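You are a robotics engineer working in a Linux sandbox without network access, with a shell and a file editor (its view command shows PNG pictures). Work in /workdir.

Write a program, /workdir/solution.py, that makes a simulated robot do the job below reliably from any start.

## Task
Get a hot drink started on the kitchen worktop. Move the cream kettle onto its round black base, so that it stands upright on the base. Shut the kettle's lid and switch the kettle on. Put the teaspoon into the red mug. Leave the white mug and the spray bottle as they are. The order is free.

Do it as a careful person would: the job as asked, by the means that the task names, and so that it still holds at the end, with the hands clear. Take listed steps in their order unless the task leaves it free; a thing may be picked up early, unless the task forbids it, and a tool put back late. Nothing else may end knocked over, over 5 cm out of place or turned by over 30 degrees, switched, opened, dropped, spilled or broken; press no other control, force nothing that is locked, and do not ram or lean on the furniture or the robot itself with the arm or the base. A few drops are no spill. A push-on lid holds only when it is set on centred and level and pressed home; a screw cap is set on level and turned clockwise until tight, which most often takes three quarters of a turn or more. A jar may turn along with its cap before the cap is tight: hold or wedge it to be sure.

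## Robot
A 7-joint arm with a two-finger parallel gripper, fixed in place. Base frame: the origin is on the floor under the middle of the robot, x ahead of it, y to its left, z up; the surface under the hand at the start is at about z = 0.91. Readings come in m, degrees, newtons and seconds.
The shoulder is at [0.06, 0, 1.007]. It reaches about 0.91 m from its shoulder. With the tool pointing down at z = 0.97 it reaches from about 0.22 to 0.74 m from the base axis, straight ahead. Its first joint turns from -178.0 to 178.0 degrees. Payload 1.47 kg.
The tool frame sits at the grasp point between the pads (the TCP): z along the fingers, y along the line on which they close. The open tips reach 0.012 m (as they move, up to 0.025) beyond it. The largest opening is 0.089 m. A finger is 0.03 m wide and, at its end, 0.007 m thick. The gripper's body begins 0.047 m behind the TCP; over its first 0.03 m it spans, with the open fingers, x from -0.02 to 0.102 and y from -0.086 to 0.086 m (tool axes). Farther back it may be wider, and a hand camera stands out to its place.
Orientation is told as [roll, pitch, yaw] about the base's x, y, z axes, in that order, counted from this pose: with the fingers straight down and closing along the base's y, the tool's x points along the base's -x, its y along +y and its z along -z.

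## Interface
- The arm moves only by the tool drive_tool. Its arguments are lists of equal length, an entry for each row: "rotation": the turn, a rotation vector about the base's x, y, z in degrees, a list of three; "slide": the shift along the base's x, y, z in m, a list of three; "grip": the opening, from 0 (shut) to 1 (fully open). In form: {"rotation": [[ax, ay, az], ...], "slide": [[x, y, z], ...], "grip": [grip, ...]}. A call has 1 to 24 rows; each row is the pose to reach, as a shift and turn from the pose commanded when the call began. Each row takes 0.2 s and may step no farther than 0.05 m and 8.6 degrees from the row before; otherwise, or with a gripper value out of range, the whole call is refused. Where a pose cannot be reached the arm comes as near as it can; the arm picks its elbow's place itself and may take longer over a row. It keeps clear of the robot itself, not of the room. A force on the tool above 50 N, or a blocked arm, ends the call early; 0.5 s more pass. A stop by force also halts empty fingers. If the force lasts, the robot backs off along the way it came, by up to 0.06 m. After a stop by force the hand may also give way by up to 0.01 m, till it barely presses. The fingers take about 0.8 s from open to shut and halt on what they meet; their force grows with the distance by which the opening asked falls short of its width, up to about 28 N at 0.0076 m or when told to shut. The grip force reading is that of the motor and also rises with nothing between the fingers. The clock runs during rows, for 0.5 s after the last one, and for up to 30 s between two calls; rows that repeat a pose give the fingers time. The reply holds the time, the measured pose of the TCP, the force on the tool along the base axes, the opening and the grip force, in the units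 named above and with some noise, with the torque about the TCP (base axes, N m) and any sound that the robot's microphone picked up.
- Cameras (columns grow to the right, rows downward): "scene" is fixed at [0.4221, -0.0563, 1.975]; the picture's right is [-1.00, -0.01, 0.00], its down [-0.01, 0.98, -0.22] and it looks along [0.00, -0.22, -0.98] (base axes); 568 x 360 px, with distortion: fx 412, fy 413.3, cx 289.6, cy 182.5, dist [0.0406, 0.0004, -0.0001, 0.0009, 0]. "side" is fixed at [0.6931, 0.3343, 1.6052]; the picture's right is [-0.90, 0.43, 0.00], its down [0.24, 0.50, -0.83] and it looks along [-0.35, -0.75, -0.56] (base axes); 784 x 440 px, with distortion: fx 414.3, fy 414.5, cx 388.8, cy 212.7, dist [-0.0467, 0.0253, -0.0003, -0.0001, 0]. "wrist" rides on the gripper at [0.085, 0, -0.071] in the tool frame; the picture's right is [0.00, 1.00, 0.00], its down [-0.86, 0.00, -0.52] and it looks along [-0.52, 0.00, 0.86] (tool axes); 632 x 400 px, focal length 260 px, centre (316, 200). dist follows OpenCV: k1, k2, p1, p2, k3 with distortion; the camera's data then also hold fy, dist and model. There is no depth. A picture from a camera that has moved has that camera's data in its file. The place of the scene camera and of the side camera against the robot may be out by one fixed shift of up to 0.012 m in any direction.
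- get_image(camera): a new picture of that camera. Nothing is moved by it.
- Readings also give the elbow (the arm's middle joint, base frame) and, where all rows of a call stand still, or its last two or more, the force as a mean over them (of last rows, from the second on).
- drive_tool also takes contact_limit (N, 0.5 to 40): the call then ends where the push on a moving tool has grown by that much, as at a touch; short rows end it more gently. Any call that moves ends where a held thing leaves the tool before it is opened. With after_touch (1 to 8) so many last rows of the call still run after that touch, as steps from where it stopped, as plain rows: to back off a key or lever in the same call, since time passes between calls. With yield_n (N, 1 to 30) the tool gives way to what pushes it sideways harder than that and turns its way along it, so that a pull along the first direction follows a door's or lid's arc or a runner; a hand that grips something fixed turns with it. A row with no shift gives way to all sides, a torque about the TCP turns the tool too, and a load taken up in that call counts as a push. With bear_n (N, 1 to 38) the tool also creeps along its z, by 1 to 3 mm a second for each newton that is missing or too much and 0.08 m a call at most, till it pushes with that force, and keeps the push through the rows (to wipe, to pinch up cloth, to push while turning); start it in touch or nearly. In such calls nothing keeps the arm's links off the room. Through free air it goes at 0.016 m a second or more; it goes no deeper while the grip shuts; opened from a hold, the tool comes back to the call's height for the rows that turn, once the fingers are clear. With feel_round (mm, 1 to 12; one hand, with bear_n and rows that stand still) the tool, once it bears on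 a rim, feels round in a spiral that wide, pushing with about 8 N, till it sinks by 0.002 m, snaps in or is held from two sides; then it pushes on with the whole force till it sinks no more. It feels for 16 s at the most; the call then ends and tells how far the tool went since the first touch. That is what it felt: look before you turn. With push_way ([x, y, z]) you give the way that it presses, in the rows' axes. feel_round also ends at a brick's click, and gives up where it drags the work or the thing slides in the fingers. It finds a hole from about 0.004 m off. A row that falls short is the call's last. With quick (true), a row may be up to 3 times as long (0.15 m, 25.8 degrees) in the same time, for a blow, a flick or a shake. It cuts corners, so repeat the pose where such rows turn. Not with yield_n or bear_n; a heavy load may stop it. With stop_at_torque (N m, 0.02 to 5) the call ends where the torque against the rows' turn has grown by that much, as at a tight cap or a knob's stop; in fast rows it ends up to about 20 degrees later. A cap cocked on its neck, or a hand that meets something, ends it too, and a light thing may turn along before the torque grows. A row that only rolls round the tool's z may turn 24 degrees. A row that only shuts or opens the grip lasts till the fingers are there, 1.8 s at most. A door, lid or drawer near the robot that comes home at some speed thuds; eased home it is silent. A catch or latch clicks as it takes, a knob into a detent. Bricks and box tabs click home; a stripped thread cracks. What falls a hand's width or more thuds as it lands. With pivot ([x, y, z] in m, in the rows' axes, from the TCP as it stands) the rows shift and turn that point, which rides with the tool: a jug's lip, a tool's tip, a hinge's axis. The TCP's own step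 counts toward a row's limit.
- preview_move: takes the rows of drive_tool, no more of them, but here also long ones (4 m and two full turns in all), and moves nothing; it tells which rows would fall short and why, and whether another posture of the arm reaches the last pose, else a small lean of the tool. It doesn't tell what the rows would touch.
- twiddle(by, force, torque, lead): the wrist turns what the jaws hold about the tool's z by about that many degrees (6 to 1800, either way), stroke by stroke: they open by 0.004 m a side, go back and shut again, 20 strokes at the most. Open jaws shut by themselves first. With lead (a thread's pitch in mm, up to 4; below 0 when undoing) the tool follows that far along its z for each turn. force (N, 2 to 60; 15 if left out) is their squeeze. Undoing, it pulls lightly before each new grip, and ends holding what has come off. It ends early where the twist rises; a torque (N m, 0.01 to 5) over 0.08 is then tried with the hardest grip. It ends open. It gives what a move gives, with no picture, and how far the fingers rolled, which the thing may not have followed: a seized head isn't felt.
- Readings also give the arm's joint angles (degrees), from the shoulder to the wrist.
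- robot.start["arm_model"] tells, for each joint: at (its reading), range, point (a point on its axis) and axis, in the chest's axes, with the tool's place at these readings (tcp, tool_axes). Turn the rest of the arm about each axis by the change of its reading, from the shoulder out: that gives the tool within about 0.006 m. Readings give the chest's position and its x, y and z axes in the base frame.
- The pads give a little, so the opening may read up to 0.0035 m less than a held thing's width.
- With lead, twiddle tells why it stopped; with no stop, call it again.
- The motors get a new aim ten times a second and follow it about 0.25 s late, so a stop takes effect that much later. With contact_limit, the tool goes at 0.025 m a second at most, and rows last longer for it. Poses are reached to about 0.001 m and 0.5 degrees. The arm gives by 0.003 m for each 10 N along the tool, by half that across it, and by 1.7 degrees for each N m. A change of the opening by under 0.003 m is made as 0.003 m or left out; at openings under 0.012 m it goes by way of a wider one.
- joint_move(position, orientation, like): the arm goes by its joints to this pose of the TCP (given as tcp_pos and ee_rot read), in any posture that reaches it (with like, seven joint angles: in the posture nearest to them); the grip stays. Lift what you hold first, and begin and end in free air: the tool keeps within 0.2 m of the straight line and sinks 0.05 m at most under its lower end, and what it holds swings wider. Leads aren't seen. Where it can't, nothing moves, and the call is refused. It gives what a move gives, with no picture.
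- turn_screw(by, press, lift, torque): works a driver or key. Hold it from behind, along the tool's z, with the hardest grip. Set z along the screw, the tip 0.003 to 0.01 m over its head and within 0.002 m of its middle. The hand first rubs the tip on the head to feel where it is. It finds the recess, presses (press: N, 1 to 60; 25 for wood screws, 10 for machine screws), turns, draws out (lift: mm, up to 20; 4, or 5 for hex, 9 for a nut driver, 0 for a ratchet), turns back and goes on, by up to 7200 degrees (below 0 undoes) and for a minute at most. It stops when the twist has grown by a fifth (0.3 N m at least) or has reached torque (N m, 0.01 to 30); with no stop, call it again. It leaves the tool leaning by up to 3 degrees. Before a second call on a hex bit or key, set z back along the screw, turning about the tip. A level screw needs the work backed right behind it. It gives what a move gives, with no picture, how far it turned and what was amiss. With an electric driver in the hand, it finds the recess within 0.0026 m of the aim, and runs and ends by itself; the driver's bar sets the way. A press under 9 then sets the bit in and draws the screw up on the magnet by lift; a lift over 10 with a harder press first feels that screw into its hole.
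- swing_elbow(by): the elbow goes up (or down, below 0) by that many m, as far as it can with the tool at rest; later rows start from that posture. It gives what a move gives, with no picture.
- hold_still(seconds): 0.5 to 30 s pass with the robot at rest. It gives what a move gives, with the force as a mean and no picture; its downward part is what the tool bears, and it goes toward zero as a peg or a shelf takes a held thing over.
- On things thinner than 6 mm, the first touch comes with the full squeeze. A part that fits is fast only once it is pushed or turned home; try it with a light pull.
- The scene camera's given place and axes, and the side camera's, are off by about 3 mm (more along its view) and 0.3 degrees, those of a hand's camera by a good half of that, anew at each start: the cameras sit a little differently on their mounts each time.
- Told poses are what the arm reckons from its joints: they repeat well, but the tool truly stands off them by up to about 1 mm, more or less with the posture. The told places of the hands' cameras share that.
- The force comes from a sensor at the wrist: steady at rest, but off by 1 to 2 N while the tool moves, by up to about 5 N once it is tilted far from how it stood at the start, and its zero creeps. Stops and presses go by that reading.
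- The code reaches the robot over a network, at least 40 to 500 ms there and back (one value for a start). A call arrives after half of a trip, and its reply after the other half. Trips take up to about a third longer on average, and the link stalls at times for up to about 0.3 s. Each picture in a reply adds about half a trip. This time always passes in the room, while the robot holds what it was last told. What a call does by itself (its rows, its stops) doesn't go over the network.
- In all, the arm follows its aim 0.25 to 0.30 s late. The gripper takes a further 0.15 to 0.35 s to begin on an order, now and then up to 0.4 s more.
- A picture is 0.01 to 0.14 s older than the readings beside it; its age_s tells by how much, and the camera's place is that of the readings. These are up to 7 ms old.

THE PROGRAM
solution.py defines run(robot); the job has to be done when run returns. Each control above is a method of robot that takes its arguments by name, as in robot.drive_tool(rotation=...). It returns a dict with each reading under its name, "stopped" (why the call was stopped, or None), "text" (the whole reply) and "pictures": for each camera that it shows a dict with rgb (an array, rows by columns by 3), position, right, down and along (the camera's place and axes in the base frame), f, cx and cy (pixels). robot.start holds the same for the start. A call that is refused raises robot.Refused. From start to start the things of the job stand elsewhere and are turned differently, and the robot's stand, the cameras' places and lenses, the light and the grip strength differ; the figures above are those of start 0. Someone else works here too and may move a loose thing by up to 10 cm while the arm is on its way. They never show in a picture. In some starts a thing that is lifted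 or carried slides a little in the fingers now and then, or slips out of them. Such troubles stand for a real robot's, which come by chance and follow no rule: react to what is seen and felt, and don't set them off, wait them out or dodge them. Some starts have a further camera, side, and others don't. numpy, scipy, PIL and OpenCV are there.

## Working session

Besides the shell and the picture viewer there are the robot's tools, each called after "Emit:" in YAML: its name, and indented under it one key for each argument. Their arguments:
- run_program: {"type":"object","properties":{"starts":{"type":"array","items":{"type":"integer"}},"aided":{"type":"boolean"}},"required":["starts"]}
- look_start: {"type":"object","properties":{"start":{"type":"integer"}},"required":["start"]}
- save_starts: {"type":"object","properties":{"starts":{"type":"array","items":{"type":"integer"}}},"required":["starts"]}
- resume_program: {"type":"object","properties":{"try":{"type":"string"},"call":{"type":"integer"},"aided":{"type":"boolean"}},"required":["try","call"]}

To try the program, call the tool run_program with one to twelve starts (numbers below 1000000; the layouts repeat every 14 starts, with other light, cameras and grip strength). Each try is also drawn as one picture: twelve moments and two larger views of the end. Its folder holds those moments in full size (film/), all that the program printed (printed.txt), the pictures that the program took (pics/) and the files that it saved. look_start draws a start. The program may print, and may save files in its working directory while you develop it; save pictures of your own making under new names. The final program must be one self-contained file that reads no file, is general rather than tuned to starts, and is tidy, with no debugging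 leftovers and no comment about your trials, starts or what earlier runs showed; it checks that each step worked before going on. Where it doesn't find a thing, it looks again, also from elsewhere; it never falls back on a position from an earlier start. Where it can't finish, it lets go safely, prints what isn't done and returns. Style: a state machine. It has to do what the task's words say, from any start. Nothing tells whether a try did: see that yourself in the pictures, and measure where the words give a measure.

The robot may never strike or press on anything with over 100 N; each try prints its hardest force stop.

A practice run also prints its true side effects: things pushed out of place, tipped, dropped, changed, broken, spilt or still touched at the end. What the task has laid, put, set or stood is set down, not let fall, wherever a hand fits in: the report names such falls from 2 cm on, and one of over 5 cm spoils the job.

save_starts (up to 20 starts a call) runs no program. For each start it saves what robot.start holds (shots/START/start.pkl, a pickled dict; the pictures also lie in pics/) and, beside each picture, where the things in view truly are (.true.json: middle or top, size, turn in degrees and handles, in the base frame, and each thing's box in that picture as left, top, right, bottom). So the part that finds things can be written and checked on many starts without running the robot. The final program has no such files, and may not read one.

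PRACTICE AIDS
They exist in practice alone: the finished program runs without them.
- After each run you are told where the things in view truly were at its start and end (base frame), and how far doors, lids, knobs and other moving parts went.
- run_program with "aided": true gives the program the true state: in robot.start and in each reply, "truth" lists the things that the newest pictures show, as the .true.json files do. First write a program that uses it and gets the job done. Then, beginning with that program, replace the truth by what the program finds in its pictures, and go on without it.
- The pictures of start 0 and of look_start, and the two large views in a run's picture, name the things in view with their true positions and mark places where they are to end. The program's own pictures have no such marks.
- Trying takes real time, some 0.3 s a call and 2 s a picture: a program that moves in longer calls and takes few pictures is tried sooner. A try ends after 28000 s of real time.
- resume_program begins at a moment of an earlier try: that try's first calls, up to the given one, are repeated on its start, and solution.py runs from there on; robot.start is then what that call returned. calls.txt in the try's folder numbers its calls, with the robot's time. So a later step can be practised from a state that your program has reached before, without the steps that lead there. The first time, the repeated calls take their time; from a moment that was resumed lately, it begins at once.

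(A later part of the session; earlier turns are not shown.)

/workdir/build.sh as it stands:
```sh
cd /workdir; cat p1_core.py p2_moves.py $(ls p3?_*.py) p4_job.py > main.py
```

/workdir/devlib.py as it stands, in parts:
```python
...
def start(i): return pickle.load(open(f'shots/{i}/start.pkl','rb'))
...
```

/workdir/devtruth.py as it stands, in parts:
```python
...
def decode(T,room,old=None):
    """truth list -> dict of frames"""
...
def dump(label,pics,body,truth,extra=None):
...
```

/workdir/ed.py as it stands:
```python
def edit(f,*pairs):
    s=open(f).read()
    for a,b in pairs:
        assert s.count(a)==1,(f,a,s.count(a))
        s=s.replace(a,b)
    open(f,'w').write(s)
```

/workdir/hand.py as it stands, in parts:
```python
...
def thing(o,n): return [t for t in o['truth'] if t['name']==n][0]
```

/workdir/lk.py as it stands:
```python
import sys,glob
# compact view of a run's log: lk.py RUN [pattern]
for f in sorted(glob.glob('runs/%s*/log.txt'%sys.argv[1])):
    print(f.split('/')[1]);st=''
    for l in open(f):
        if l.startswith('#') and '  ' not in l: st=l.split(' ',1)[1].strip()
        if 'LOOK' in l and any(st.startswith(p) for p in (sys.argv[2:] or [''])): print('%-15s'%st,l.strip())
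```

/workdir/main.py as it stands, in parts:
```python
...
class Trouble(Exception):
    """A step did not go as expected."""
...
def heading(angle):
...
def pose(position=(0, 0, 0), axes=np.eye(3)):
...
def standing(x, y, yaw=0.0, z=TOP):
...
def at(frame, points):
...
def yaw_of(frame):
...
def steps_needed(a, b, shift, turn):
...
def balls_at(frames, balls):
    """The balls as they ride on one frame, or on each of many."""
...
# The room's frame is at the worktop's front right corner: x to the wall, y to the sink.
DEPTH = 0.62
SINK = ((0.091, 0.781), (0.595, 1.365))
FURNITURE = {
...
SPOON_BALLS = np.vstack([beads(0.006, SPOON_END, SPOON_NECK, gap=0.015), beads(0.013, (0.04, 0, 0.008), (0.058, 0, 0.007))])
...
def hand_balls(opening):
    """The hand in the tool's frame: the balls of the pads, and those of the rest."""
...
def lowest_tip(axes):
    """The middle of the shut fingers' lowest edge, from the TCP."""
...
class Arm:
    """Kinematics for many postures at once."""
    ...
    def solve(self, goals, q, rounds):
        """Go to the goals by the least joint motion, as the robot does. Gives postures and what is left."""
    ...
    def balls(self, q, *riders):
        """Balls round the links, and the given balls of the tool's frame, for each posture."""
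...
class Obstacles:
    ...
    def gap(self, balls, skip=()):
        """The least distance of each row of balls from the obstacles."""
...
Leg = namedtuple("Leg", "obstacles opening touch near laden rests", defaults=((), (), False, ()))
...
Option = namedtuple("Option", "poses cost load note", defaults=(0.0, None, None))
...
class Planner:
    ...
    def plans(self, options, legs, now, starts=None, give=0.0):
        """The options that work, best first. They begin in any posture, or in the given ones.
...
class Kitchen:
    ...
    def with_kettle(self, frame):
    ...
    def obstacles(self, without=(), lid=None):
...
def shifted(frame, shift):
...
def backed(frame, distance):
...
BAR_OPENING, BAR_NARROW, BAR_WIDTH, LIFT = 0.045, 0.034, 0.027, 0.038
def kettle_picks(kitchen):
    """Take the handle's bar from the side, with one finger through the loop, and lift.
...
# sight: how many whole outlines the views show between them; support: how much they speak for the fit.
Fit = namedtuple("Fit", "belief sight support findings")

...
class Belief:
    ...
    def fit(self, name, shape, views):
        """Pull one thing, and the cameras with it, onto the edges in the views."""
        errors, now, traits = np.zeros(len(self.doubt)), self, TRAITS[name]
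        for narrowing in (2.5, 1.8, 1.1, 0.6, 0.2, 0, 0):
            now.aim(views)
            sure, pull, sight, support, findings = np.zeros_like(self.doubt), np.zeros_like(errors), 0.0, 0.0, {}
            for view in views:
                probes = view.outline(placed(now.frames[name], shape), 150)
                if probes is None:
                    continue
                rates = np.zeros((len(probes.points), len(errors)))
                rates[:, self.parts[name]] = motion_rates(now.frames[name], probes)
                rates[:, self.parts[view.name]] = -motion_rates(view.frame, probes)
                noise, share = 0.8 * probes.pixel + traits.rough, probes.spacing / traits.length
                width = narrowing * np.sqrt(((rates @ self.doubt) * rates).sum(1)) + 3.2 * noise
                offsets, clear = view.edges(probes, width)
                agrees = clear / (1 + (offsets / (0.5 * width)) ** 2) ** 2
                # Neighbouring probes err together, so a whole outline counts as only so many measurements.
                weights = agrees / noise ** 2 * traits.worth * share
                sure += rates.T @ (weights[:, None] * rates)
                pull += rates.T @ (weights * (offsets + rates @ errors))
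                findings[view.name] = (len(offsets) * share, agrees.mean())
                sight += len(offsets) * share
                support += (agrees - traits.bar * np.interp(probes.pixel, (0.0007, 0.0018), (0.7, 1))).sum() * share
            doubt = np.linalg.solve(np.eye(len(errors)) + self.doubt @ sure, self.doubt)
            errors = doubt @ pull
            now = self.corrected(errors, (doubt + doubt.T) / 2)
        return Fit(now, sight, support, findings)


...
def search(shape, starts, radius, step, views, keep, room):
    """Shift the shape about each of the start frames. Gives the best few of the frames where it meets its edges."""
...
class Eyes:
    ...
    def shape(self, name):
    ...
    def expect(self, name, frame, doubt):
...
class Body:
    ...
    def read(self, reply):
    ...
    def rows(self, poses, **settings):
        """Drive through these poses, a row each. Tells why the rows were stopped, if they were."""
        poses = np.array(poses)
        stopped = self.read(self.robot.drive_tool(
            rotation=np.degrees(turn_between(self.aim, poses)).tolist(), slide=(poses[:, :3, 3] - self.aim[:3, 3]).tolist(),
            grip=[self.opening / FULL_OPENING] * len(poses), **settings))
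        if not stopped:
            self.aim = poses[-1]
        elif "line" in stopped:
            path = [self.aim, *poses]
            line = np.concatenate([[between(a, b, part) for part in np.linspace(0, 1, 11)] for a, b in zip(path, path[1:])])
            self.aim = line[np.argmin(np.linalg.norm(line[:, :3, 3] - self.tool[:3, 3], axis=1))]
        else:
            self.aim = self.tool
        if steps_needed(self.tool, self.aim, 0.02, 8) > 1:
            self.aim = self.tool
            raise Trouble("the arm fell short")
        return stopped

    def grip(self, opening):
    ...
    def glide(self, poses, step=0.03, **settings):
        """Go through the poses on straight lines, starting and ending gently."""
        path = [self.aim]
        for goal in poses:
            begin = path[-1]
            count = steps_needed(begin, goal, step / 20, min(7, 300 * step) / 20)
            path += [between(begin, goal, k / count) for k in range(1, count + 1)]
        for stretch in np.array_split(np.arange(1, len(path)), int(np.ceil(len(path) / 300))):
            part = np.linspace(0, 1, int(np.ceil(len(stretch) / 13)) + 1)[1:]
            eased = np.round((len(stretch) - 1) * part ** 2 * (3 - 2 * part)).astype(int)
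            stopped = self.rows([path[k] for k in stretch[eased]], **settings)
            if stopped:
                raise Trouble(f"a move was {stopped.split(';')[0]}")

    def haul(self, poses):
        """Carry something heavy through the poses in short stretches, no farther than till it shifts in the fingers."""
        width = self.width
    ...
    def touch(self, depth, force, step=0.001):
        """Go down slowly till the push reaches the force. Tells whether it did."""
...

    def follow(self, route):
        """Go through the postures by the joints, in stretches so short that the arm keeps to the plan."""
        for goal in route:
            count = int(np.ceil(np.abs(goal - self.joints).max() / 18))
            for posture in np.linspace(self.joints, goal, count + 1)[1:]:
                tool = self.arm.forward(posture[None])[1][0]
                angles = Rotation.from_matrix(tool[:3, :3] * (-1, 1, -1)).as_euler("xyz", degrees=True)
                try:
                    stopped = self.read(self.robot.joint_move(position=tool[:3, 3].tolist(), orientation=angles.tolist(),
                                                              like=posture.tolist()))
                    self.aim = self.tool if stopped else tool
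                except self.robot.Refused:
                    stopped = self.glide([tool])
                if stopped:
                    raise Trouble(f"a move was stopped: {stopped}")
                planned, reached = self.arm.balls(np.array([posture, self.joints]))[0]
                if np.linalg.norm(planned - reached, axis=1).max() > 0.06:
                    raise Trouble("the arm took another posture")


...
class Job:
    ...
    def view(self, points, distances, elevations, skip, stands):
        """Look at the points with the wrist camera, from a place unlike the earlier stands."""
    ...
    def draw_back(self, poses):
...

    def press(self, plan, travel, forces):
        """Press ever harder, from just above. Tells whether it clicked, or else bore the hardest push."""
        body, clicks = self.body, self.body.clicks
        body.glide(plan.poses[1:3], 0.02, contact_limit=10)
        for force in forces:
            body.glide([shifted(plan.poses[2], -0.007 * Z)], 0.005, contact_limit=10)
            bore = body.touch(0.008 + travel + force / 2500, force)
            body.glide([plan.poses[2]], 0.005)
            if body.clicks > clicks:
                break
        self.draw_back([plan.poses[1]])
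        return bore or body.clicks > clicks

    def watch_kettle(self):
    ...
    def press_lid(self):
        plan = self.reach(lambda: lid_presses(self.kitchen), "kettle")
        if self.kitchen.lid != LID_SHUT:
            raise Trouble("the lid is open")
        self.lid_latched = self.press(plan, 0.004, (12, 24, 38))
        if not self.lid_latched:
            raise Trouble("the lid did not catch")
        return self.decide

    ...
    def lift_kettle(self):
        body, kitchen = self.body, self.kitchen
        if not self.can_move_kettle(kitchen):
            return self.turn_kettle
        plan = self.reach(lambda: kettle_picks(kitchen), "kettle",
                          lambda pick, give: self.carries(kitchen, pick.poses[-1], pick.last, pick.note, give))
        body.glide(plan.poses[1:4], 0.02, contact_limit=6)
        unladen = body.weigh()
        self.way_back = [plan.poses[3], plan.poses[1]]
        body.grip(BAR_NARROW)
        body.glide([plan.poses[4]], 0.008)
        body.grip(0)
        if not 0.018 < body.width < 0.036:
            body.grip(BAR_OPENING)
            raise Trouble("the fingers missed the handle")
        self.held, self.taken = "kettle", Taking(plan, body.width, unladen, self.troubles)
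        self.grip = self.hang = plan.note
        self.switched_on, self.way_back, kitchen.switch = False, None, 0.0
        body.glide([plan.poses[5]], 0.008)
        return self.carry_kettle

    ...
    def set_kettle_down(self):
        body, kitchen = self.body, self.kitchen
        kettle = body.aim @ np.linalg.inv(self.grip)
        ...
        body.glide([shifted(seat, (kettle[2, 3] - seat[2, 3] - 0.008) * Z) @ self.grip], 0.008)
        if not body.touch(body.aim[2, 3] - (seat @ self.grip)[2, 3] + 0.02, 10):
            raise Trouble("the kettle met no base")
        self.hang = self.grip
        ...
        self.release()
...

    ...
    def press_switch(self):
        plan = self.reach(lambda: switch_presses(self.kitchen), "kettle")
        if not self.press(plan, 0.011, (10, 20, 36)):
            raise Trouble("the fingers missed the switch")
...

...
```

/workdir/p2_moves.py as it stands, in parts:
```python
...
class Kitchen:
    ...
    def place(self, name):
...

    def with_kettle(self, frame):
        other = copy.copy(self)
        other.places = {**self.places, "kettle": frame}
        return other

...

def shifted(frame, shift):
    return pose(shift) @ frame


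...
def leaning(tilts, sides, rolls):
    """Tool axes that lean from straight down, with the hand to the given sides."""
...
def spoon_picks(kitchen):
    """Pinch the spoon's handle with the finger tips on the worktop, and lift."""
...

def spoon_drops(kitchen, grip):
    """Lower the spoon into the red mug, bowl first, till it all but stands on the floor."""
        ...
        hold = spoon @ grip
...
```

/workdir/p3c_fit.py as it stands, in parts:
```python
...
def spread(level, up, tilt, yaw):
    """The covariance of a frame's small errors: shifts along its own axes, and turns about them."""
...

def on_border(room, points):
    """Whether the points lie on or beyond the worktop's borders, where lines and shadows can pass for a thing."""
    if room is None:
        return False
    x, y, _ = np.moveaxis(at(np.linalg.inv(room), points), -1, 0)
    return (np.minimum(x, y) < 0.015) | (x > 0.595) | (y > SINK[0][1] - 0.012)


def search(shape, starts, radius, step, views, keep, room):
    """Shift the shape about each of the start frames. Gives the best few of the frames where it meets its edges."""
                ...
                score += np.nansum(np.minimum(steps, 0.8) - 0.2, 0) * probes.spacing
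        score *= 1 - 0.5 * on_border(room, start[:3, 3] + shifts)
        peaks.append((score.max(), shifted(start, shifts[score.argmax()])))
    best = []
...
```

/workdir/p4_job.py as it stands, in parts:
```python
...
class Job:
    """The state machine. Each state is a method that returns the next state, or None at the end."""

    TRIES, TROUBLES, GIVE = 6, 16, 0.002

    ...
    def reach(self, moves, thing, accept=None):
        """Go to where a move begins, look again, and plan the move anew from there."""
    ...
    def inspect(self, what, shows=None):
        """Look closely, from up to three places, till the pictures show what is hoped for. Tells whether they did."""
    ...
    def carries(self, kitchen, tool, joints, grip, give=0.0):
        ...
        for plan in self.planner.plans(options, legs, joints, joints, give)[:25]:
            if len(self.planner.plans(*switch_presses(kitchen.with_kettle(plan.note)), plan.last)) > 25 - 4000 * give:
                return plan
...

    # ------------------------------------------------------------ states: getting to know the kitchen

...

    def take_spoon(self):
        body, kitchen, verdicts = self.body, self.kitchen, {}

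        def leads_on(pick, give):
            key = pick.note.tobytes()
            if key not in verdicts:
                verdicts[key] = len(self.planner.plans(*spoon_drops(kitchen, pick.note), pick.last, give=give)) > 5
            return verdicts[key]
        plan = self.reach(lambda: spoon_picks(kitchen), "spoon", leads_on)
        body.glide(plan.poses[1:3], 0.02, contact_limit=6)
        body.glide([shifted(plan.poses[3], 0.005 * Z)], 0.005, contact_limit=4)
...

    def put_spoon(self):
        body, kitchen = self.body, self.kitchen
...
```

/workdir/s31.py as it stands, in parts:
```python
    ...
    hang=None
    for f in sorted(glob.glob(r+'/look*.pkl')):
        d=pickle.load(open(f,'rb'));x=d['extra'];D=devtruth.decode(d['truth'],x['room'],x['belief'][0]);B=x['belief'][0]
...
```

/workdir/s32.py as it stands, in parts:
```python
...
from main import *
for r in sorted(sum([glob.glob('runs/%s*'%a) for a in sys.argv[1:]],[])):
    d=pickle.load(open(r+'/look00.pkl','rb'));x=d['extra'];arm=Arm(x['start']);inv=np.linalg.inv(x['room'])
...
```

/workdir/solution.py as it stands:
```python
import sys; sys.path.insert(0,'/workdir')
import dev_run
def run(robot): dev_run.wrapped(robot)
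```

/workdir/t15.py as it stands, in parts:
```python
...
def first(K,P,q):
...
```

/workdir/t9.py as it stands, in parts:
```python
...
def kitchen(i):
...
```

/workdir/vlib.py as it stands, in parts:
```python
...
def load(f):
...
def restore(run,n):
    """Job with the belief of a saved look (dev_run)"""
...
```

```bash
cd /workdir && python3 - <<'EOF'
from ed import edit
edit('p4_job.py',
('''        if steps_needed(self.tool, self.aim, 0.02, 8) > 1:
            self.aim = self.tool
            raise Trouble("the arm fell short")
        return stopped
''','''        return stopped
'''),
('''                raise Trouble(f"a move was {stopped.split(';')[0]}")
''','''                raise Trouble(f"a move was {stopped.split(';')[0]}")
            if steps_needed(self.tool, self.aim, 0.02, 8) > 1:
                raise Trouble("the arm fell short")
'''),
('''    def follow(self, route):''','''    def bear_down(self, depth, force):
        """Press down bit by bit, by so much at most. Tells whether it clicked, or else bore the force."""
        clicks, free, lowest = self.clicks, self.force[2], self.tool[2, 3] - depth
        for _ in range(28):
            stopped = self.rows([shifted(self.aim, -0.003 * Z)])
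            if stopped or self.clicks > clicks or self.force[2] - free > force:
                return True
            if self.tool[2, 3] < lowest:
                break
        return False

    def follow(self, route):'''),
('''    def press(self, plan, travel, forces):
        """Press ever harder, from just above. Tells whether it clicked, or else bore the hardest push."""
        body, clicks = self.body, self.body.clicks
        body.glide(plan.poses[1:3], 0.02, contact_limit=10)
        for force in forces:
            body.glide([shifted(plan.poses[2], -0.007 * Z)], 0.005, contact_limit=10)
            bore = body.touch(0.008 + travel + force / 2500, force)
            body.glide([plan.poses[2]], 0.005)
            if body.clicks > clicks:
                break
        self.draw_back([plan.poses[1]])
        return bore or body.clicks > clicks
''','''    def press(self, plan, travel):
        """Press a part home that goes down so far. Tells whether the fingers felt it."""
        body = self.body
        body.glide([*plan.poses[1:3], shifted(plan.poses[2], -0.006 * Z)], 0.02, contact_limit=10)
        self.way_back = [plan.poses[2], plan.poses[1]]
        felt = body.bear_down(0.012 + travel, 36)
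        body.glide([plan.poses[2]], 0.01)
        self.draw_back([plan.poses[1]])
        return felt
'''),
('self.press(plan, 0.004, (12, 24, 38))','self.press(plan, 0.006)'),
('self.press(plan, 0.011, (10, 20, 36))','self.press(plan, 0.012)'),
('''(seat @ self.grip)[2, 3] + 0.02, 10)''','''(seat @ self.grip)[2, 3] + 0.035, 10)'''))
EOF
sh build.sh; grep -n "lift kettle" -A7 runs/031_start29/log.txt | sed -n 10,24p | cut -c1-150; grep -h "heard: click" runs/03[01]*/log.txt | cut -c1-75 | awk '{printf "%s %s%s%s | ", $2,$7,$8,$9} END {print ""}'
cat > s33.py <<'EOF'
import vlib,numpy as np
from main import *
job,d,T=vlib.restore('031_start29',8);b=job.body;k=job.kitchen
options,legs=kettle_picks(k)
o=min(options,key=lambda o:np.linalg.norm(o.poses[0][:3]-b.tool[:3]));print(o.cost,o.poses[2][:3,3],(np.linalg.inv(k.places['kettle'])@o.poses[2]).round(3))
kk=k.with_kettle(T['kettle']);things=kk.obstacles()
q=b.joints[None]
for p in o.poses[:3]:
    q,e=b.arm.solve(p[None],q,6)
    links,pads,rest=b.arm.balls(q,*hand_balls(BAR_OPENING))
    names={n for n,_ in things.boxes+things.tubes+things.groups}
    print(q.round(),{n:[round(1000*float(things.gap(x,tuple(names-{n}))[0])) for x in (links,pads,rest)] for n in names if min(things.gap(x,tuple(names-{n}))[0] for x in (links,pads,rest))<0.03})
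EOF
OMP_NUM_THREADS=1 python3 s33.py
```

```text
95:#149 lift kettle
96-   #150 drive3 t298 p[0.349, -0.187, 1.413] F[-1, 0, 0] w0.0452   K[0.635, -0.477]/0.91/0 l-0 s0 S[0.913, 1.05]/69
97-   LOOK18  ba:1/ re:1/-0 ke:1/0 bo:5/-6 wh:1/-1 sp:-- lid+1 room 11
98-   #158 drive7 t316 p[0.57, -0.589, 1.042] F[-1, 0, 0] w0.0452   K[0.635, -0.477]/0.91/0 l-0 s0 S[0.913, 1.05]/69
99-   #159 hold_ t317 p[0.57, -0.589, 1.042] F[-1, 0, 0] w0.0452  
100-   #160 drive3 t319 p[0.571, -0.588, 1.042] F[0, 2, 0] w0.0348   K[0.635, -0.477]/0.91/0 l-0 s0 S[0.913, 1.05]/69
101-   #161 drive2 t320 p[0.572, -0.586, 1.048] F[-1, 1, -2] w0.0340   K[0.634, -0.478]/0.91/0 l-0 s0 S[0.913, 1.05]/69
102-   #162 drive3 t323 p[0.572, -0.585, 1.048] F[0, 0, -2] w0.0256   K[0.633, -0.48]/0.909/0 l-0 s0 S[0.913, 1.05]/69
drive23 F[-1,4,7] | drive22 F[2,-1,16] | drive23 F[0,1,2] | drive24 F[0,1,16] | drive17 F[-1,0,1] | drive23 F[0,0,5] | drive17 F[1,2,10] | drive23 F[-1,3,8] | drive4 F[0,0,0] | drive23 F[-2,1,10] | drive22 F[-1,4,16] | drive23 F[-1,0,1] | drive17 F[0,0,2] | drive23 F[-1,1,3] | drive17 F[2,2,10] | drive23 F[0,1,2] | drive22 F[1,-1,15] | drive23 F[-2,3,7] | drive17 F[1,2,7] | drive23 F[0,0,2] | 
0.0 [ 0.57093428 -0.59189941  1.04145023] [[ 0.     1.     0.     0.129]
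 [ 0.743 -0.     0.669  0.   ]
 [ 0.669 -0.    -0.743  0.131]
 [ 0.     0.     0.     1.   ]]
[[-53.  22.   0.  83.  20.  36. -29.]] {'handle': [179, 22, 56]}
[[-52.  27.   1.  80.  20.  34. -29.]] {'lid': [128, 44, 28], 'handle': [150, 6, 30], 'kettle': [130, 32, 25]}
[[-51.  36.   1.  72.  19.  33. -28.]] {'lid': [85, 64, 20], 'handle': [96, 5, 7], 'kettle': [85, 23, 1]}
```

```bash
cd /workdir && python3 - <<'EOF'
from ed import edit
edit('p4_job.py',('''        body.glide(plan.poses[1:4], 0.02, contact_limit=6)
        unladen''','''        body.glide([*plan.poses[1:3], backed(plan.poses[3], 0.006)], 0.02, contact_limit=6)
        body.rows([plan.poses[3]], contact_limit=6)
        unladen'''))
edit('p3c_fit.py',('sight support findings','sight support'),('sight, support, findings = np.zeros_like(self.doubt), np.zeros_like(errors), 0.0, 0.0, {}','sight, support = np.zeros_like(self.doubt), np.zeros_like(errors), 0.0, 0.0'),
('''                findings[view.name] = (len(offsets) * share, agrees.mean())
''',''),('Fit(now, sight, support, findings)','Fit(now, sight, support)'))
edit('p1_core.py',('DEPTH = 0.62\n',''))
EOF
sh build.sh; cp solution.py dev_solution.py; cp main.py solution.py; python3 -m pyflakes main.py 2>&1 | head
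```

```text
python3.13: No module named pyflakes
```

Emit:
run_program:
  starts: [29,43]

```text
start 29: the program ran to its end; ended at 285 s after 170 calls; force stops 0; side effects: none; picture: runs/032_start29/film.png
truly, at the start (base frame, m): kettle middle [0.631, -0.515, 1.008], turned -128.0 degrees; kettle base top [0.279, -0.492, 0.927], turned -60.0 degrees; kettle lid middle [0.618, -0.532, 1.166], turned to 81.9 degrees (shut 0.0, open 82.0); kettle switch middle [0.54, -0.475, 0.932], turned to -0.0 degrees (shut 0.0, open 14.0); teaspoon middle [0.561, 0.031, 0.917], turned 59.0 degrees; mug middle [0.667, -0.225, 0.957], turned 174.0 degrees; tea bag middle [0.354, -0.17, 0.915]; mug middle [0.495, -0.184, 0.957], turned -95.0 degrees
truly, at the end (base frame, m): kettle middle [0.262, -0.518, 1.024], turned -127.0 degrees; kettle lid middle [0.279, -0.496, 1.125], turned to -0.0 degrees (shut 0.0, open 82.0); kettle switch middle [0.171, -0.479, 0.939], turned to 14.0 degrees (shut 0.0, open 14.0); teaspoon middle [0.685, -0.249, 0.981], turned 90.0 degrees; mug middle [0.667, -0.225, 0.957], turned 174.0 degrees; kettle base middle [0.279, -0.492, 0.921], turned -59.0 degrees; microwave door middle [-0.082, -0.73, 0.993], turned to 0.0 degrees (shut 0.0, open 100.0); tea bag middle [0.354, -0.17, 0.915]; top drawer middle [0.387, -0.357, 0.787], slid to 0.0 (shut 0.0, open 0.475)
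truly, parts that move: kettle lid turns from 0 (shut) to 82 (open) degrees: 81.9 at the start, -0 to 81.9 on the way, -0 at the end; kettle switch turns from 0 (shut) to 14 (open) degrees: -0 at the start, -0 to 14 on the way, 14 at the end; spray bottle trigger turns from 0 (shut) to 20 (open) degrees: -0 at the start, -0 to -0 on the way, -0 at the end; socket switch turns from -7 (shut) to 7 (open) degrees: -7 at the start, -7 to -7 on the way, -7 at the end; second socket switch turns from -7 (shut) to 7 (open) degrees: 7 at the start, 7 to 7 on the way, 7 at the end; top drawer slides from 0 (shut) to 475 (open) mm: 0 at the start, 0 to 0 on the way, 0 at the end; microwave door turns from 0 (shut) to 100 (open) degrees: 0 at the start, 0 to 0 on the way, 0 at the end; tap spout turns from 0 (shut) to 60 (open) degrees: 0 at the start, 0 to 0 on the way, 0 at the end
find room
survey
decide
tip lid
press lid
decide
lift kettle
carry kettle
set kettle down
inspect kettle
decide
take spoon
put spoon
inspect mug
decide
press switch
inspect switch
decide
finish

start 43: the program ran to its end; ended at 331 s after 165 calls; force stops 0; side effects: none; picture: runs/032_start43/film.png
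truly, at the start (base frame, m): kettle middle [0.631, -0.515, 1.008], turned -128.0 degrees; kettle base top [0.279, -0.492, 0.927], turned -59.0 degrees; kettle lid middle [0.618, -0.532, 1.166], turned to 81.9 degrees (shut 0.0, open 82.0); kettle switch middle [0.54, -0.474, 0.932], turned to -0.0 degrees (shut 0.0, open 14.0); teaspoon middle [0.561, 0.031, 0.917], turned 59.0 degrees; mug middle [0.667, -0.225, 0.957], turned 174.0 degrees; tea bag middle [0.354, -0.17, 0.915]
truly, at the end (base frame, m): kettle middle [0.26, -0.52, 1.024], turned -129.0 degrees; kettle lid middle [0.278, -0.499, 1.125], turned to -0.0 degrees (shut 0.0, open 82.0); kettle switch middle [0.171, -0.479, 0.939], turned to 14.0 degrees (shut 0.0, open 14.0); teaspoon middle [0.685, -0.249, 0.981], turned 90.0 degrees; mug middle [0.667, -0.225, 0.957], turned 174.0 degrees; kettle base middle [0.279, -0.492, 0.921], turned -59.0 degrees; microwave door middle [-0.082, -0.73, 0.993], turned to 0.0 degrees (shut 0.0, open 100.0); tea bag middle [0.354, -0.17, 0.915]; top drawer middle [0.388, -0.357, 0.787], slid to 0.0 (shut 0.0, open 0.475)
truly, parts that move: kettle lid turns from 0 (shut) to 82 (open) degrees: 81.9 at the start, -0 to 81.9 on the way, -0 at the end; kettle switch turns from 0 (shut) to 14 (open) degrees: -0 at the start, -0 to 14 on the way, 14 at the end; spray bottle trigger turns from 0 (shut) to 20 (open) degrees: -0 at the start, -0 to -0 on the way, -0 at the end; socket switch turns from -7 (shut) to 7 (open) degrees: -7 at the start, -7 to -7 on the way, -7 at the end; second socket switch turns from -7 (shut) to 7 (open) degrees: 7 at the start, 7 to 7 on the way, 7 at the end; top drawer slides from 0 (shut) to 475 (open) mm: 0 at the start,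 0 to 0 on the way, 0 at the end; microwave door turns from 0 (shut) to 100 (open) degrees: 0 at the start, 0 to 0 on the way, 0 at the end; tap spout turns from 0 (shut) to 60 (open) degrees: 0 at the start, 0 to 0 on the way, 0 at the end
find room
survey
decide
tip lid
press lid
decide
lift kettle
carry kettle
set kettle down
inspect kettle
decide
take spoon
put spoon
inspect mug
decide
press switch
inspect switch
decide
finish
```

```bash
cd /workdir; OMP_NUM_THREADS=1 python3 s31.py 029 031; python3 lk.py 031_start30 carry set "inspect k"; grep -A9 "set kettle down" runs/031_start30/log.txt | cut -c1-100;  grep -A9 "set kettle down" runs/031_start30/log.txt | grep -o "K\[.*"
```

```text
029_start23 seat err [0. 2.] z 0.926 tilt true 2 seen 0.8 hang err [ 1. -1.] base err 2
029_start26 seat err [2. 1.] z 0.926 tilt true 2 seen 2.8 hang err [ 0. -1.] base err 2
031_start28 seat err [-4.  3.] z 0.926 tilt true 2 seen 1.1 hang err [-3.  1.] base err 3
031_start29 seat err [2. 2.] z 0.926 tilt true 1 seen 0.3 hang err [-1. -1.] base err 1
031_start30 seat err [-0.  1.] z 0.926 tilt true 1 seen 1.1 hang err [-2. -2.] base err 1
031_start31 seat err [-3.  2.] z 0.926 tilt true 2 seen 1.4 hang err [1. 0.] base err 2
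031_start32 seat err [ 0. -1.] z 0.926 tilt true 2 seen 1.2 hang err [-3. -1.] base err 2
031_start33 seat err [-0.  1.] z 0.926 tilt true 1 seen 1.3 hang err [ 0. -1.] base err 1
031_start34 seat err [-5.  1.] z 0.926 tilt true 1 seen 1.6 hang err [-0. -1.] base err 1
031_start39 seat err [-0.  5.] z 0.926 tilt true 5 seen 4.5 hang err [-2.  1.] base err 2
031_start41 seat err [-1. -1.] z 0.926 tilt true 1 seen 0.4 hang err [-2.  2.] base err 3
031_start53 seat err [-3.  5.] z 0.926 tilt true 3 seen 3.1 hang err [ 1. -0.] base err 1
031_start30
carry kettle    LOOK07  ba:1/ re:3/0 ke:6/1~ bo:1/-1~ wh:3/2 sp:1/-0 lid+1 room 1
carry kettle    LOOK08  ba:1/ re:3/0 ke:3/1~ bo:1/-1~ wh:3/2 sp:1/-0 lid+1 room 1
carry kettle    LOOK09  ba:1/ re:3/0 ke:4/1~ bo:2/-2~ wh:2/2 sp:1/-0 lid+1 room 1
set kettle down LOOK10  ba:1/~ re:3/0 ke:5/0~ bo:2/-2~ wh:2/2 sp:1/-0 lid+1 room 1
inspect kettle  LOOK11  ba:1/ re:2/-0 ke:1/-0 bo:? wh:? sp:1/0 lid+1 room 1
#68 set kettle down
   #69 drive2 t124 p[0.628, -0.144, 1.079] F[0, 1, -15] w0.0267   K[0.641, -0.263]/0.939/1 l-0 s0
   #70 drive24 t129 p[0.628, -0.143, 1.061] F[0, 1, -10] w0.0260 stopped in row 20: the force on the
   LOOK10  ba:1/~ re:3/0 ke:5/0~ bo:2/-2~ wh:2/2 sp:1/-0 lid+1 room 1
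   #73 drive3 t134 p[0.628, -0.14, 1.058] F[0, 1, -1] w0.0445   K[0.642, -0.264]/0.926/0 l-0 s0
   #74 drive7 t136 p[0.579, -0.147, 1.108] F[0, 2, -2] w0.0445   K[0.642, -0.264]/0.926/0 l-0 s0
#74 inspect kettle
   #75 drive3 t139 p[0.579, -0.147, 1.108] F[0, 1, -2] w0.0887   K[0.642, -0.264]/0.926/0 l-0 s0
   LOOK11  ba:1/ re:2/-0 ke:1/-0 bo:? wh:? sp:1/0 lid+1 room 1
#79 decide
K[0.641, -0.263]/0.939/1 l-0 s0
K[0.64, -0.265]/0.922/4 l-0 s0
K[0.642, -0.264]/0.926/0 l-0 s0
K[0.642, -0.264]/0.926/0 l-0 s0
K[0.642, -0.264]/0.926/0 l-0 s0
```

```bash
cd /workdir && cat > s34.py <<'EOF'
import glob,pickle,sys,re,numpy as np,devtruth
from main import *
for r in sorted(sum([glob.glob('runs/%s*'%a) for a in sys.argv[1:]],[])):
    D=None
    for f in sorted(glob.glob(r+'/look*.pkl')):
        d=pickle.load(open(f,'rb'));x=d['extra'];E=devtruth.decode(d['truth'],x['room'],x['belief'][0])
        if 'base' in E: base=E['base']
        if d['label']=='inspect kettle' and 'kettle' in E: D=E;break
    if not D: continue
    L=open(r+'/log.txt').read().split('set kettle down')[1].split('\n')[1:8];R=D['kettle'][:2,:2];s=''
    for l in L:
        m=re.search(r'F(\[.*?\]) w(\S+).*K(\[.*?\])/(\S+)/(\d+)',l)
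        if m: s+=' | %s t%s w%.0f F%s'%((((np.array(eval(m[3]))-base[:2,3])@R)*1000).round().astype(int).tolist(),m[5],1000*float(m[2]),np.r_[np.array(eval(m[1])[:2])@R,eval(m[1])[2]].round().astype(int).tolist())
    print(r[5:],s.replace(', ',',')[:150])
EOF
OMP_NUM_THREADS=1 python3 s34.py 029 031
```

```text
029_start23  | [0,1] t2 w26 F[0,0,-14] | [0,0] t3 w26 F[1,-1,-10] | [0,2] t0 w45 F[1,-1,1] | [0,2] t0 w45 F[0,0,-1] | [0,2] t0 w88 F[0,0,0]
029_start26  | [4,0] t3 w26 F[-1,0,-15] | [3,1] t4 w25 F[0,-1,-9] | [3,1] t0 w45 F[1,-2,0] | [2,1] t0 w45 F[-1,0,-1] | [2,1] t0 w88 F[-1,0,-1]
031_start28  | [1,1] t2 w28 F[0,0,-13] | [-1,3] t0 w28 F[1,1,-7] | [-3,3] t0 w46 F[-1,1,0] | [-4,4] t0 w46 F[0,0,0] | [-4,4] t0 w89 F[0,0,0]
031_start29  | [2,1] t1 w27 F[1,-1,-14] | [3,2] t1 w27 F[1,0,-8] | [3,1] t0 w45 F[3,-3,2] | [3,2] t0 w45 F[1,-1,0] | [3,2] t0 w88 F[1,-1,0]
031_start30  | [0,2] t1 w27 F[1,0,-15] | [-2,3] t4 w26 F[1,0,-10] | [-1,1] t0 w44 F[1,0,-1] | [-1,1] t0 w44 F[2,0,-2] | [-1,1] t0 w89 F[1,0,-2]
031_start31  | [-2,2] t2 w25 F[0,0,-14] | [-2,2] t4 w25 F[0,0,-8] | [-3,2] t0 w45 F[0,0,0] | [-3,2] t0 w45 F[0,0,0] | [-3,2] t0 w89 F[0,0,0]
031_start32  | [1,-1] t1 w27 F[0,0,-13] | [1,1] t3 w26 F[0,0,-10] | [1,-1] t0 w45 F[3,1,1] | [0,-1] t0 w45 F[0,0,0] | [0,-1] t0 w88 F[0,0,0]
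031_start33  | [1,1] t1 w26 F[0,0,-14] | [1,3] t2 w26 F[1,-1,-8] | [0,1] t0 w45 F[2,-1,1] | [0,1] t0 w45 F[0,0,0] | [0,1] t0 w89 F[0,0,0]
031_start34  | [1,0] t1 w25 F[0,0,-13] | [0,0] t2 w24 F[0,0,-10] | [-5,1] t0 w45 F[-1,0,2] | [-5,1] t0 w45 F[0,0,1] | [-5,1] t0 w89 F[0,0,0]
031_start39  | [2,1] t5 w26 F[0,-1,-14] | [-1,6] t2 w25 F[0,-1,-10] | [-1,6] t0 w46 F[0,0,0] | [-1,6] t0 w46 F[0,-1,0] | [-1,6] t0 w89 F[0,-1,0]
031_start41  | [2,0] t0 w26 F[0,0,-14] | [1,-3] t2 w26 F[0,0,-8] | [0,-1] t0 w45 F[0,0,0] | [-1,-1] t0 w45 F[0,0,0] | [-1,-1] t0 w88 F[0,0,0]
031_start53  | [0,0] t3 w29 F[0,0,-14] | [-2,4] t3 w28 F[1,0,-7] | [0,2] t0 w45 F[2,-2,1] | [-3,5] t0 w45 F[0,0,0] | [-3,5] t0 w89 F[0,0,0]
```

```bash
cd /workdir && grep -m1 -A22 "take spoon" runs/027_start24/log.txt | cut -c1-100 | grep -v joint; grep -B7 -A3 "slipped out" runs/031_start33/log.txt | cut -c1-125; grep -A3 "survey" runs/031_start33/log.txt | tail -3 | cut -c1-110;  grep -c LOOK runs/031_start33/log.txt; grep "^#" runs/031_start33/log.txt | tail -14 | tr '\n' ' '
```

```text
#83 take spoon
   #84 drive3 t145 p[0.293, -0.318, 1.15] F[0, -1, 2] w0.0304   K[0.136, -0.459]/0.926/0 l-0 s0
   LOOK12  ba:1/ re:1/-0 ke:1/-0 bo:2/0 wh:1/-0 sp:0/0 lid+1 room 1
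   #91 drive5 t154 p[0.342, -0.157, 0.956] F[0, 0, 0] w0.0304   K[0.136, -0.459]/0.926/0 l-0 s0
   #92 drive5 t156 p[0.342, -0.157, 0.943] F[0, 0, 0] w0.0304   K[0.136, -0.459]/0.926/0 l-0 s0
   #93 drive15 t159 p[0.342, -0.157, 0.938] F[0, 0, 1] w0.0304 stopped in row 11: the force on the t
   #94 drive3 t161 p[0.342, -0.157, 0.938] F[0, 0, 1] w0.0164   K[0.136, -0.459]/0.926/0 l-0 s0
   #95 drive3 t162 p[0.342, -0.157, 0.938] F[0, 0, 0] w0.0000   K[0.136, -0.459]/0.926/0 l-0 s0
   #96 drive3 t164 p[0.342, -0.157, 0.938] F[0, 0, 0] w0.0159   K[0.136, -0.459]/0.926/0 l-0 s0
#96   trouble: the fingers missed the spoon
#96 recover
   #97 drive6 t167 p[0.341, -0.157, 1.008] F[0, 0, 0] w0.0159   K[0.136, -0.459]/0.926/0 l-0 s0
#97 survey
   #98 drive3 t169 p[0.341, -0.157, 1.008] F[0, 0, 0] w0.0888   K[0.136, -0.459]/0.926/0 l-0 s0
   LOOK13  ba:? re:1/-0 ke:1/-0 bo:? wh:1/0 sp:0/0 lid+1 room 1
   LOOK14  ba:? re:1/-0 ke:1/-1 bo:? wh:? sp:0/-0 lid+1 room 1
#109 decide
#109 take spoon
   #110 drive3 t183 p[0.379, 0.049, 1.33] F[1, 0, 1] w0.0304   K[0.136, -0.459]/0.926/0 l-0 s0
   LOOK15  ba:? re:1/-0 ke:1/-1 bo:2/-0 wh:1/0 sp:0/-0 lid+1 room 1
   #118 drive8 t194 p[0.405, -0.085, 0.956] F[0, 0, 0] w0.0304   K[0.136, -0.459]/0.926/0 l-0 s0
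   #119 drive5 t196 p[0.405, -0.086, 0.943] F[0, 0, 0] w0.0304   K[0.136, -0.459]/0.926/0 l-0 s0
   #120 drive15 t198 p[0.405, -0.086, 0.938] F[0, 0, 1] w0.0304 stopped in row 10: the force on the 
   #108 drive3 t188 p[0.49, -0.038, 0.939] F[0, 0, 0] w0.0164   K[0.335, -0.666]/0.926/0 l-0 s0
   #109 drive3 t190 p[0.49, -0.038, 0.939] F[0, 0, -1] w0.0080   K[0.335, -0.666]/0.926/0 l-0 s0
   #110 drive8 t192 p[0.49, -0.038, 0.988] F[0, -1, -1] w0.0080   K[0.335, -0.666]/0.926/0 l-0 s0
#110 put spoon
   #111 joint t195 p[0.497, -0.132, 1.055] F[0, 0, 0] w0.0000 the held thing left the tool; the commanded pose is now the mea
#111   trouble: a move was stopped: the held thing left the tool; the commanded pose is now the measured one
#111 recover
#111   the spoon slipped out
   #112 drive6 t198 p[0.491, -0.13, 1.124] F[0, -1, 0] w0.0000   K[0.335, -0.666]/0.926/0 l-0 s0 S[0.909, 0.925]/5
#112 survey
   #113 drive3 t200 p[0.491, -0.13, 1.124] F[0, 0, 0] w0.0884   K[0.335, -0.666]/0.926/0 l-0 s0 S[0.909, 0.925]/5
   #113 drive3 t200 p[0.491, -0.13, 1.124] F[0, 0, 0] w0.0884   K[0.335, -0.666]/0.926/0 l-0 s0 S[0.909, 0.925
   LOOK13  ba:? re:3/-1 ke:2/1 bo:? wh:? sp:1/0 lid+1 room 4
   #123 joint t220 p[0.29, -0.38, 1.314] F[0, -1, -1] w0.0884   dq8.6
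21
#110 put spoon #111   trouble: a move was stopped: the held thing left the tool; the commanded pose is now the measured one #111 recover #111   the spoon slipped out #112 survey #126 decide #126 take spoon #140 put spoon #155 inspect mug #161 decide #161 press switch #173 inspect switch #179 decide #179 finish 
```

```bash
cd /workdir && cat t15.py; grep -n "def " t9.py | head
```

```text
from t9 import *
def first(K,P,q):
    sp=P.plans(*spoon_picks(K),q);v={};seen=set()
    for p in sp:
        key=p.note.tobytes();seen.add(p.poses.tobytes())
        if key not in v: v[key]=len(P.plans(*spoon_drops(K,p.note),p.last))
        if v[key]>5:
            z=p.note[:3,2];sk=wrap(yaw_of(p.poses[2]@np.linalg.inv(p.note))-yaw_of(K.places['spoon']))
            return 't%d b%d s%d r%d n%d/%d d%d'%(round(np.degrees(np.arctan2(z[0],-z[2]))),round(np.degrees(np.arctan2(z[1],-z[2]))),round(sk),p.note[0,0]>0,len(seen),len(v),v[key])
    return 'NONE(%d,%d)'%(len(sp),len(v))
if __name__=='__main__':
  rng=np.random.default_rng(1)
  for i in map(int,sys.argv[1:]):
    s=start(i);P=Planner(Arm(s));q=np.array(s['joint angles']);K=kitchen(i);K.places['kettle']=shifted(K.places['base'],.017*Z);K.lid=0;t=time.time()
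    o=[first(K,P,q)];s0=K.places['spoon']
    while len(o)<6:
        K.places['spoon']=shifted(s0,heading(rng.uniform(0,360))*rng.uniform(.05,.1));u=at(np.linalg.inv(K.room),K.places['spoon'][:3,3])
        if u[0]<.04 or u[1]>.73 or K.obstacles(['spoon']).gap(balls_at(K.places['spoon'],SPOON_BALLS)[None],('top',))[0]<.02: continue
        o+=[first(K,P,q)]
    print(i,'%.0fs'%(time.time()-t),' | '.join(o),flush=True)
6:def kitchen(i):
8:def gd(g):
13:    def T(name,ol,**k):
```

```bash
cd /workdir && cat > t16.py <<'EOF'
from t15 import *
import pickle
rng=np.random.default_rng(2);bad=[]
for i in map(int,sys.argv[2:]):
    s=start(i);P=Planner(Arm(s));q=np.array(s['joint angles']);K=kitchen(i);K.places['kettle']=shifted(K.places['base'],.017*Z);K.lid=0;t=time.time()
    o=[];s0=K.places['spoon'];m0=K.places['red mug']
    while len(o)<14:
        slip=len(o)%2
        c=(s0[:3,3]+(m0[:3,3]-s0[:3,3])*rng.uniform(.3,1)+rng.normal(0,.04,3)) if slip else s0[:3,3]+heading(rng.uniform(0,360))*rng.uniform(.05,.1)
        K.places['spoon']=standing(c[0],c[1],rng.uniform(0,360) if slip else yaw_of(s0));u=at(np.linalg.inv(K.room),K.places['spoon'][:3,3])
        g=K.obstacles(['spoon']).gap(balls_at(K.places['spoon'],SPOON_BALLS)[None],('top',))[0]
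        if u[0]<.03 or u[1]>.75 or g<(0 if slip else .01): continue
        r=first(K,P,q);o+=['.' if r[0]=='t' else '%s%s g%.0f r%.2f'%('S' if slip else 'M',r[4:],1000*g,np.hypot(*c[:2]))]
        if r[0]!='t': bad.append((i,K.places['spoon']))
    print(i,'%.0fs'%(time.time()-t),' '.join(o),flush=True)
pickle.dump(bad,open('bad%s.pkl'%sys.argv[1],'wb'))
EOF
export OMP_NUM_THREADS=1; python3 t16.py 0 0 1 2 3 4 5 6 > o1.txt 2>&1 & python3 t16.py 1 7 8 9 10 11 12 13 > o2.txt 2>&1; wait; cat o1.txt o2.txt
```

```text
0 27s . . . . . . . . . . . . . .
1 15s . S(45,5) g35 r0.66 . . . . . . . . . S(39,7) g10 r0.68 . S(0,0) g34 r0.59
2 12s . . . S(0,0) g20 r0.67 M(0,0) g24 r0.53 . . S(25,4) g21 r0.63 . S(33,4) g25 r0.58 . . . .
3 19s . S(35,4) g18 r0.54 . . M(12,2) g18 r0.59 . . . . . . . M(44,6) g25 r0.53 .
4 17s . S(0,0) g5 r0.47 . . . . . . . . . . . .
5 14s . S(0,0) g8 r0.48 . S(0,0) g9 r0.45 . S(15,3) g6 r0.48 . . . S(0,0) g12 r0.45 M(0,0) g18 r0.46 . . .
6 26s . . . S(0,0) g15 r0.50 M(250,15) g26 r0.43 S(8,2) g17 r0.46 M(266,16) g21 r0.44 . . S(166,13) g18 r0.46 . S(104,9) g5 r0.47 . .
7 20s . S(163,15) g23 r0.57 . S(0,0) g16 r0.49 . . . S(129,14) g0 r0.58 . S(0,0) g11 r0.65 . . . S(0,0) g2 r0.54
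8 16s . . . . . . . S(0,0) g6 r0.72 . . . S(0,0) g10 r0.78 . .
9 16s . . . S(0,0) g24 r0.63 . . . . . . . . . .
10 25s . S(0,0) g5 r0.57 M(131,10) g32 r0.44 . . S(149,11) g11 r0.42 . S(0,0) g9 r0.52 . S(8,2) g23 r0.45 . . . .
11 8s . S(0,0) g0 r0.84 . S(0,0) g1 r0.85 . . . S(0,0) g1 r0.81 M(45,8) g22 r0.69 S(0,0) g9 r0.82 . S(64,12) g52 r0.72 . S(0,0) g3 r0.79
12 13s . . . . . . . . . . . . . .
13 18s . S(0,0) g7 r0.59 . S(0,0) g2 r0.66 . S(244,17) g8 r0.56 . . . S(0,0) g11 r0.62 . S(0,0) g3 r0.63 . .
```

```bash
cd /workdir && cat > e2.py <<'EOF'
from ed import edit
edit('p2_moves.py',
('''    def with_kettle(self, frame):
        other = copy.copy(self)
        other.places = {**self.places, "kettle": frame}
''','''    def with_thing(self, name, frame):
        other = copy.copy(self)
        other.places = {**self.places, name: frame}
'''),
('''def spoon_drops(kitchen, grip):''','''def spoon_shifts(kitchen):
    """Straight shifts over the worktop that bring the spoon no closer to anything, the most freeing first."""
    shifts = np.concatenate([far * heading(np.arange(0, 360, 20)) for far in (0.05, 0.09, 0.13)])
    ways = np.array([[shifted(kitchen.place("spoon"), part * shift) for part in np.linspace(0, 1, 8)] for shift in shifts])
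    balls = balls_at(ways, SPOON_BALLS)
    gaps = kitchen.obstacles(["spoon"]).gap(balls.reshape(-1, *SPOON_BALLS.shape), ("top",)).reshape(ways.shape[:2])
    free = (gaps.min(1) > min(gaps[0, 0] - 0.002, 0.01)) & ~on_border(kitchen.room, balls[:, -1, :, :3]).any(1)
    order = np.argsort(0.2 * np.linalg.norm(shifts, axis=1) - np.minimum(gaps[:, -1], 0.07))
    return shifts[order[free[order]]]


def spoon_drags(kitchen, shift):
    """Press on the spoon's bowl, or across its handle, with the shut fingers and draw it along."""
    spoon, options = kitchen.place("spoon"), []
    across = (-40, 0, 40, 140, 180, 220)
    for along, sides in ((0.048, range(0, 360, 30)), (0, across), (-0.03, across)):
        for tilt, axes in leaning((15, 35, 52), sides, range(0, 360, 90)):
            contact = spoon @ pose((along, 0, 0.008) - lowest_tip(axes), axes)
            above = shifted(contact, 0.018 * Z)
            options.append(Option([backed(above, 0.05), above, contact, shifted(contact, shift), backed(shifted(above, shift), 0.03)],
                                  tilt / 60 - 20 * along))
    things = kitchen.obstacles(["spoon"])
    return options, [Leg(things, 0)] + [Leg(things, 0, touch=("top",), near=("red mug", "white mug"))] * 4


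def spoon_drops(kitchen, grip):'''),
('''def shifted(frame, shift):''','''def on_border(room, points):
    """Whether the points lie on or beyond the worktop's borders."""
    x, y, _ = np.moveaxis(at(np.linalg.inv(room), points), -1, 0)
    return (np.minimum(x, y) < 0.015) | (x > 0.595) | (y > SINK[0][1] - 0.012)


def shifted(frame, shift):'''))
edit('p3c_fit.py',('''def on_border(room, points):
    """Whether the points lie on or beyond the worktop's borders, where lines and shadows can pass for a thing."""
    if room is None:
        return False
    x, y, _ = np.moveaxis(at(np.linalg.inv(room), points), -1, 0)
    return (np.minimum(x, y) < 0.015) | (x > 0.595) | (y > SINK[0][1] - 0.012)


''',''),
('''        score *= 1 - 0.5 * on_border(room, start[:3, 3] + shifts)
''','''        if room is not None:
            # The lines and shadows at the worktop's borders can pass for a thing.
            score *= 1 - 0.5 * on_border(room, start[:3, 3] + shifts)
'''))
s=open('p4_job.py').read().replace('kitchen.with_kettle(','kitchen.with_thing("kettle", ');open('p4_job.py','w').write(s)
edit('p4_job.py',
('''    def take_spoon(self):
        body, kitchen, verdicts = self.body, self.kitchen, {}

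        def leads_on(pick, give):
            key = pick.note.tobytes()
            if key not in verdicts:
                verdicts[key] = len(self.planner.plans(*spoon_drops(kitchen, pick.note), pick.last, give=give)) > 5
            return verdicts[key]
        plan = self.reach(lambda: spoon_picks(kitchen), "spoon", leads_on)
''','''    def take_spoon(self):
        body, kitchen = self.body, self.kitchen
        if not self.can_take_spoon(kitchen):
            return self.drag_spoon
        plan = self.reach(lambda: spoon_picks(kitchen), "spoon", self.leads_into_mug)
'''),
('''    def put_spoon(self):''','''    def drag_spoon(self):
        """Draw the spoon to where there is room to pinch it."""
        body, kitchen = self.body, self.kitchen
        for shift in spoon_shifts(kitchen)[:12]:
            after = kitchen.with_thing("spoon", shifted(kitchen.place("spoon"), shift))
            if len(self.planner.plans(*spoon_drags(kitchen, shift), body.joints)) > 10 and self.can_take_spoon(after):
                break
        else:
            raise Trouble("the spoon is out of reach")
        plan = self.reach(lambda: spoon_drags(kitchen, shift), "spoon")
        body.glide(plan.poses[1:3], 0.02, contact_limit=6)
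        body.touch(0.024, 3)
        down = shifted(body.aim, -0.002 * Z)
        self.way_back = [shifted(plan.poses[5], 0.02 * Z)]
        body.glide([down, shifted(down, shift)], 0.01, contact_limit=15)
        self.eyes.expect("spoon", shifted(kitchen.place("spoon"), shift), spread(0.005, 0.0003, 0.05, 8))
        self.draw_back(plan.poses[5:])
        self.inspect("spoon")
        return self.decide

    def put_spoon(self):'''),
('''    # ------------------------------------------------------------ states: getting''','''    def leads_into_mug(self, pick, give=0.0):
        return len(self.planner.plans(*spoon_drops(self.kitchen, pick.note), pick.last, give=give)) > 5

    def can_take_spoon(self, kitchen):
        grips = {}
        for pick in self.planner.plans(*spoon_picks(kitchen), self.body.joints):
            grips.setdefault(pick.note.tobytes(), pick)
        return any(map(self.leads_into_mug, grips.values()))

    # ------------------------------------------------------------ states: getting'''),
('TRIES, TROUBLES, GIVE = 6, 16','TRIES, TROUBLES, GIVE = 8, 16'))
EOF
python3 e2.py && sh build.sh && cat > t17.py <<'EOF'
from t15 import *
import pickle,types
for i,sp in pickle.load(open('bad%s.pkl'%sys.argv[1],'rb')):
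    s=start(i);P=Planner(Arm(s));q=np.array(s['joint angles']);K=kitchen(i);K.places['kettle']=shifted(K.places['base'],.017*Z);K.lid=0;K.places['spoon']=sp;t=time.time()
    j=Job.__new__(Job);j.planner=P;j.kitchen=K;j.body=types.SimpleNamespace(joints=q);S=spoon_shifts(K);r='FAIL';why=''
    for n,shift in enumerate(S[:12]):
        d=P.plans(*spoon_drags(K,shift),q)
        if len(d)<=10: why+='d';continue
        if j.can_take_spoon(K.with_thing('spoon',shifted(sp,shift))): r='ok%d'%n;why='';break
        why+='t'
    print('%d:%s%s/%d/%.0fs'%(i,r,why,len(S),time.time()-t),end=' ',flush=True)
EOF
export OMP_NUM_THREADS=1; python3 t17.py 0 > o1.txt 2>&1 & python3 t17.py 1 > o2.txt 2>&1; wait; cat o1.txt o2.txt
```

```text
1:ok0/12/2s 1:ok1/22/6s 1:ok0/22/2s 2:ok0/16/1s 2:ok0/24/2s 2:ok0/17/1s 2:ok0/17/2s 3:ok0/17/2s 3:ok0/20/2s 3:ok0/23/2s 4:ok0/6/3s 5:ok0/18/2s 5:ok0/6/2s 5:ok0/13/3s 5:ok0/13/2s 5:ok0/11/3s 6:ok0/8/3s 6:ok0/26/3s 6:ok0/12/3s 6:ok0/24/3s 6:ok0/26/3s 6:ok0/13/3s 7:ok0/25/2s 7:ok0/21/2s 7:ok0/18/2s 7:ok0/15/1s 7:ok0/23/2s 8:ok7/15/6s 8:FAILt/1/0s 9:ok0/20/2s 10:ok0/23/2s 10:ok0/18/3s 10:ok0/19/3s 10:ok0/17/2s 10:ok0/8/3s 11:FAILddttdddddddd/23/4s 11:ok0/7/1s 11:ok0/9/1s 11:ok0/22/3s 11:FAILtddttddtdddt/18/6s 11:ok6/24/16s 11:FAILttttttdt/8/6s 13:ok0/14/2s 13:ok1/18/2s 13:ok0/10/3s 13:ok0/6/2s 13:ok8/17/6s 
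```

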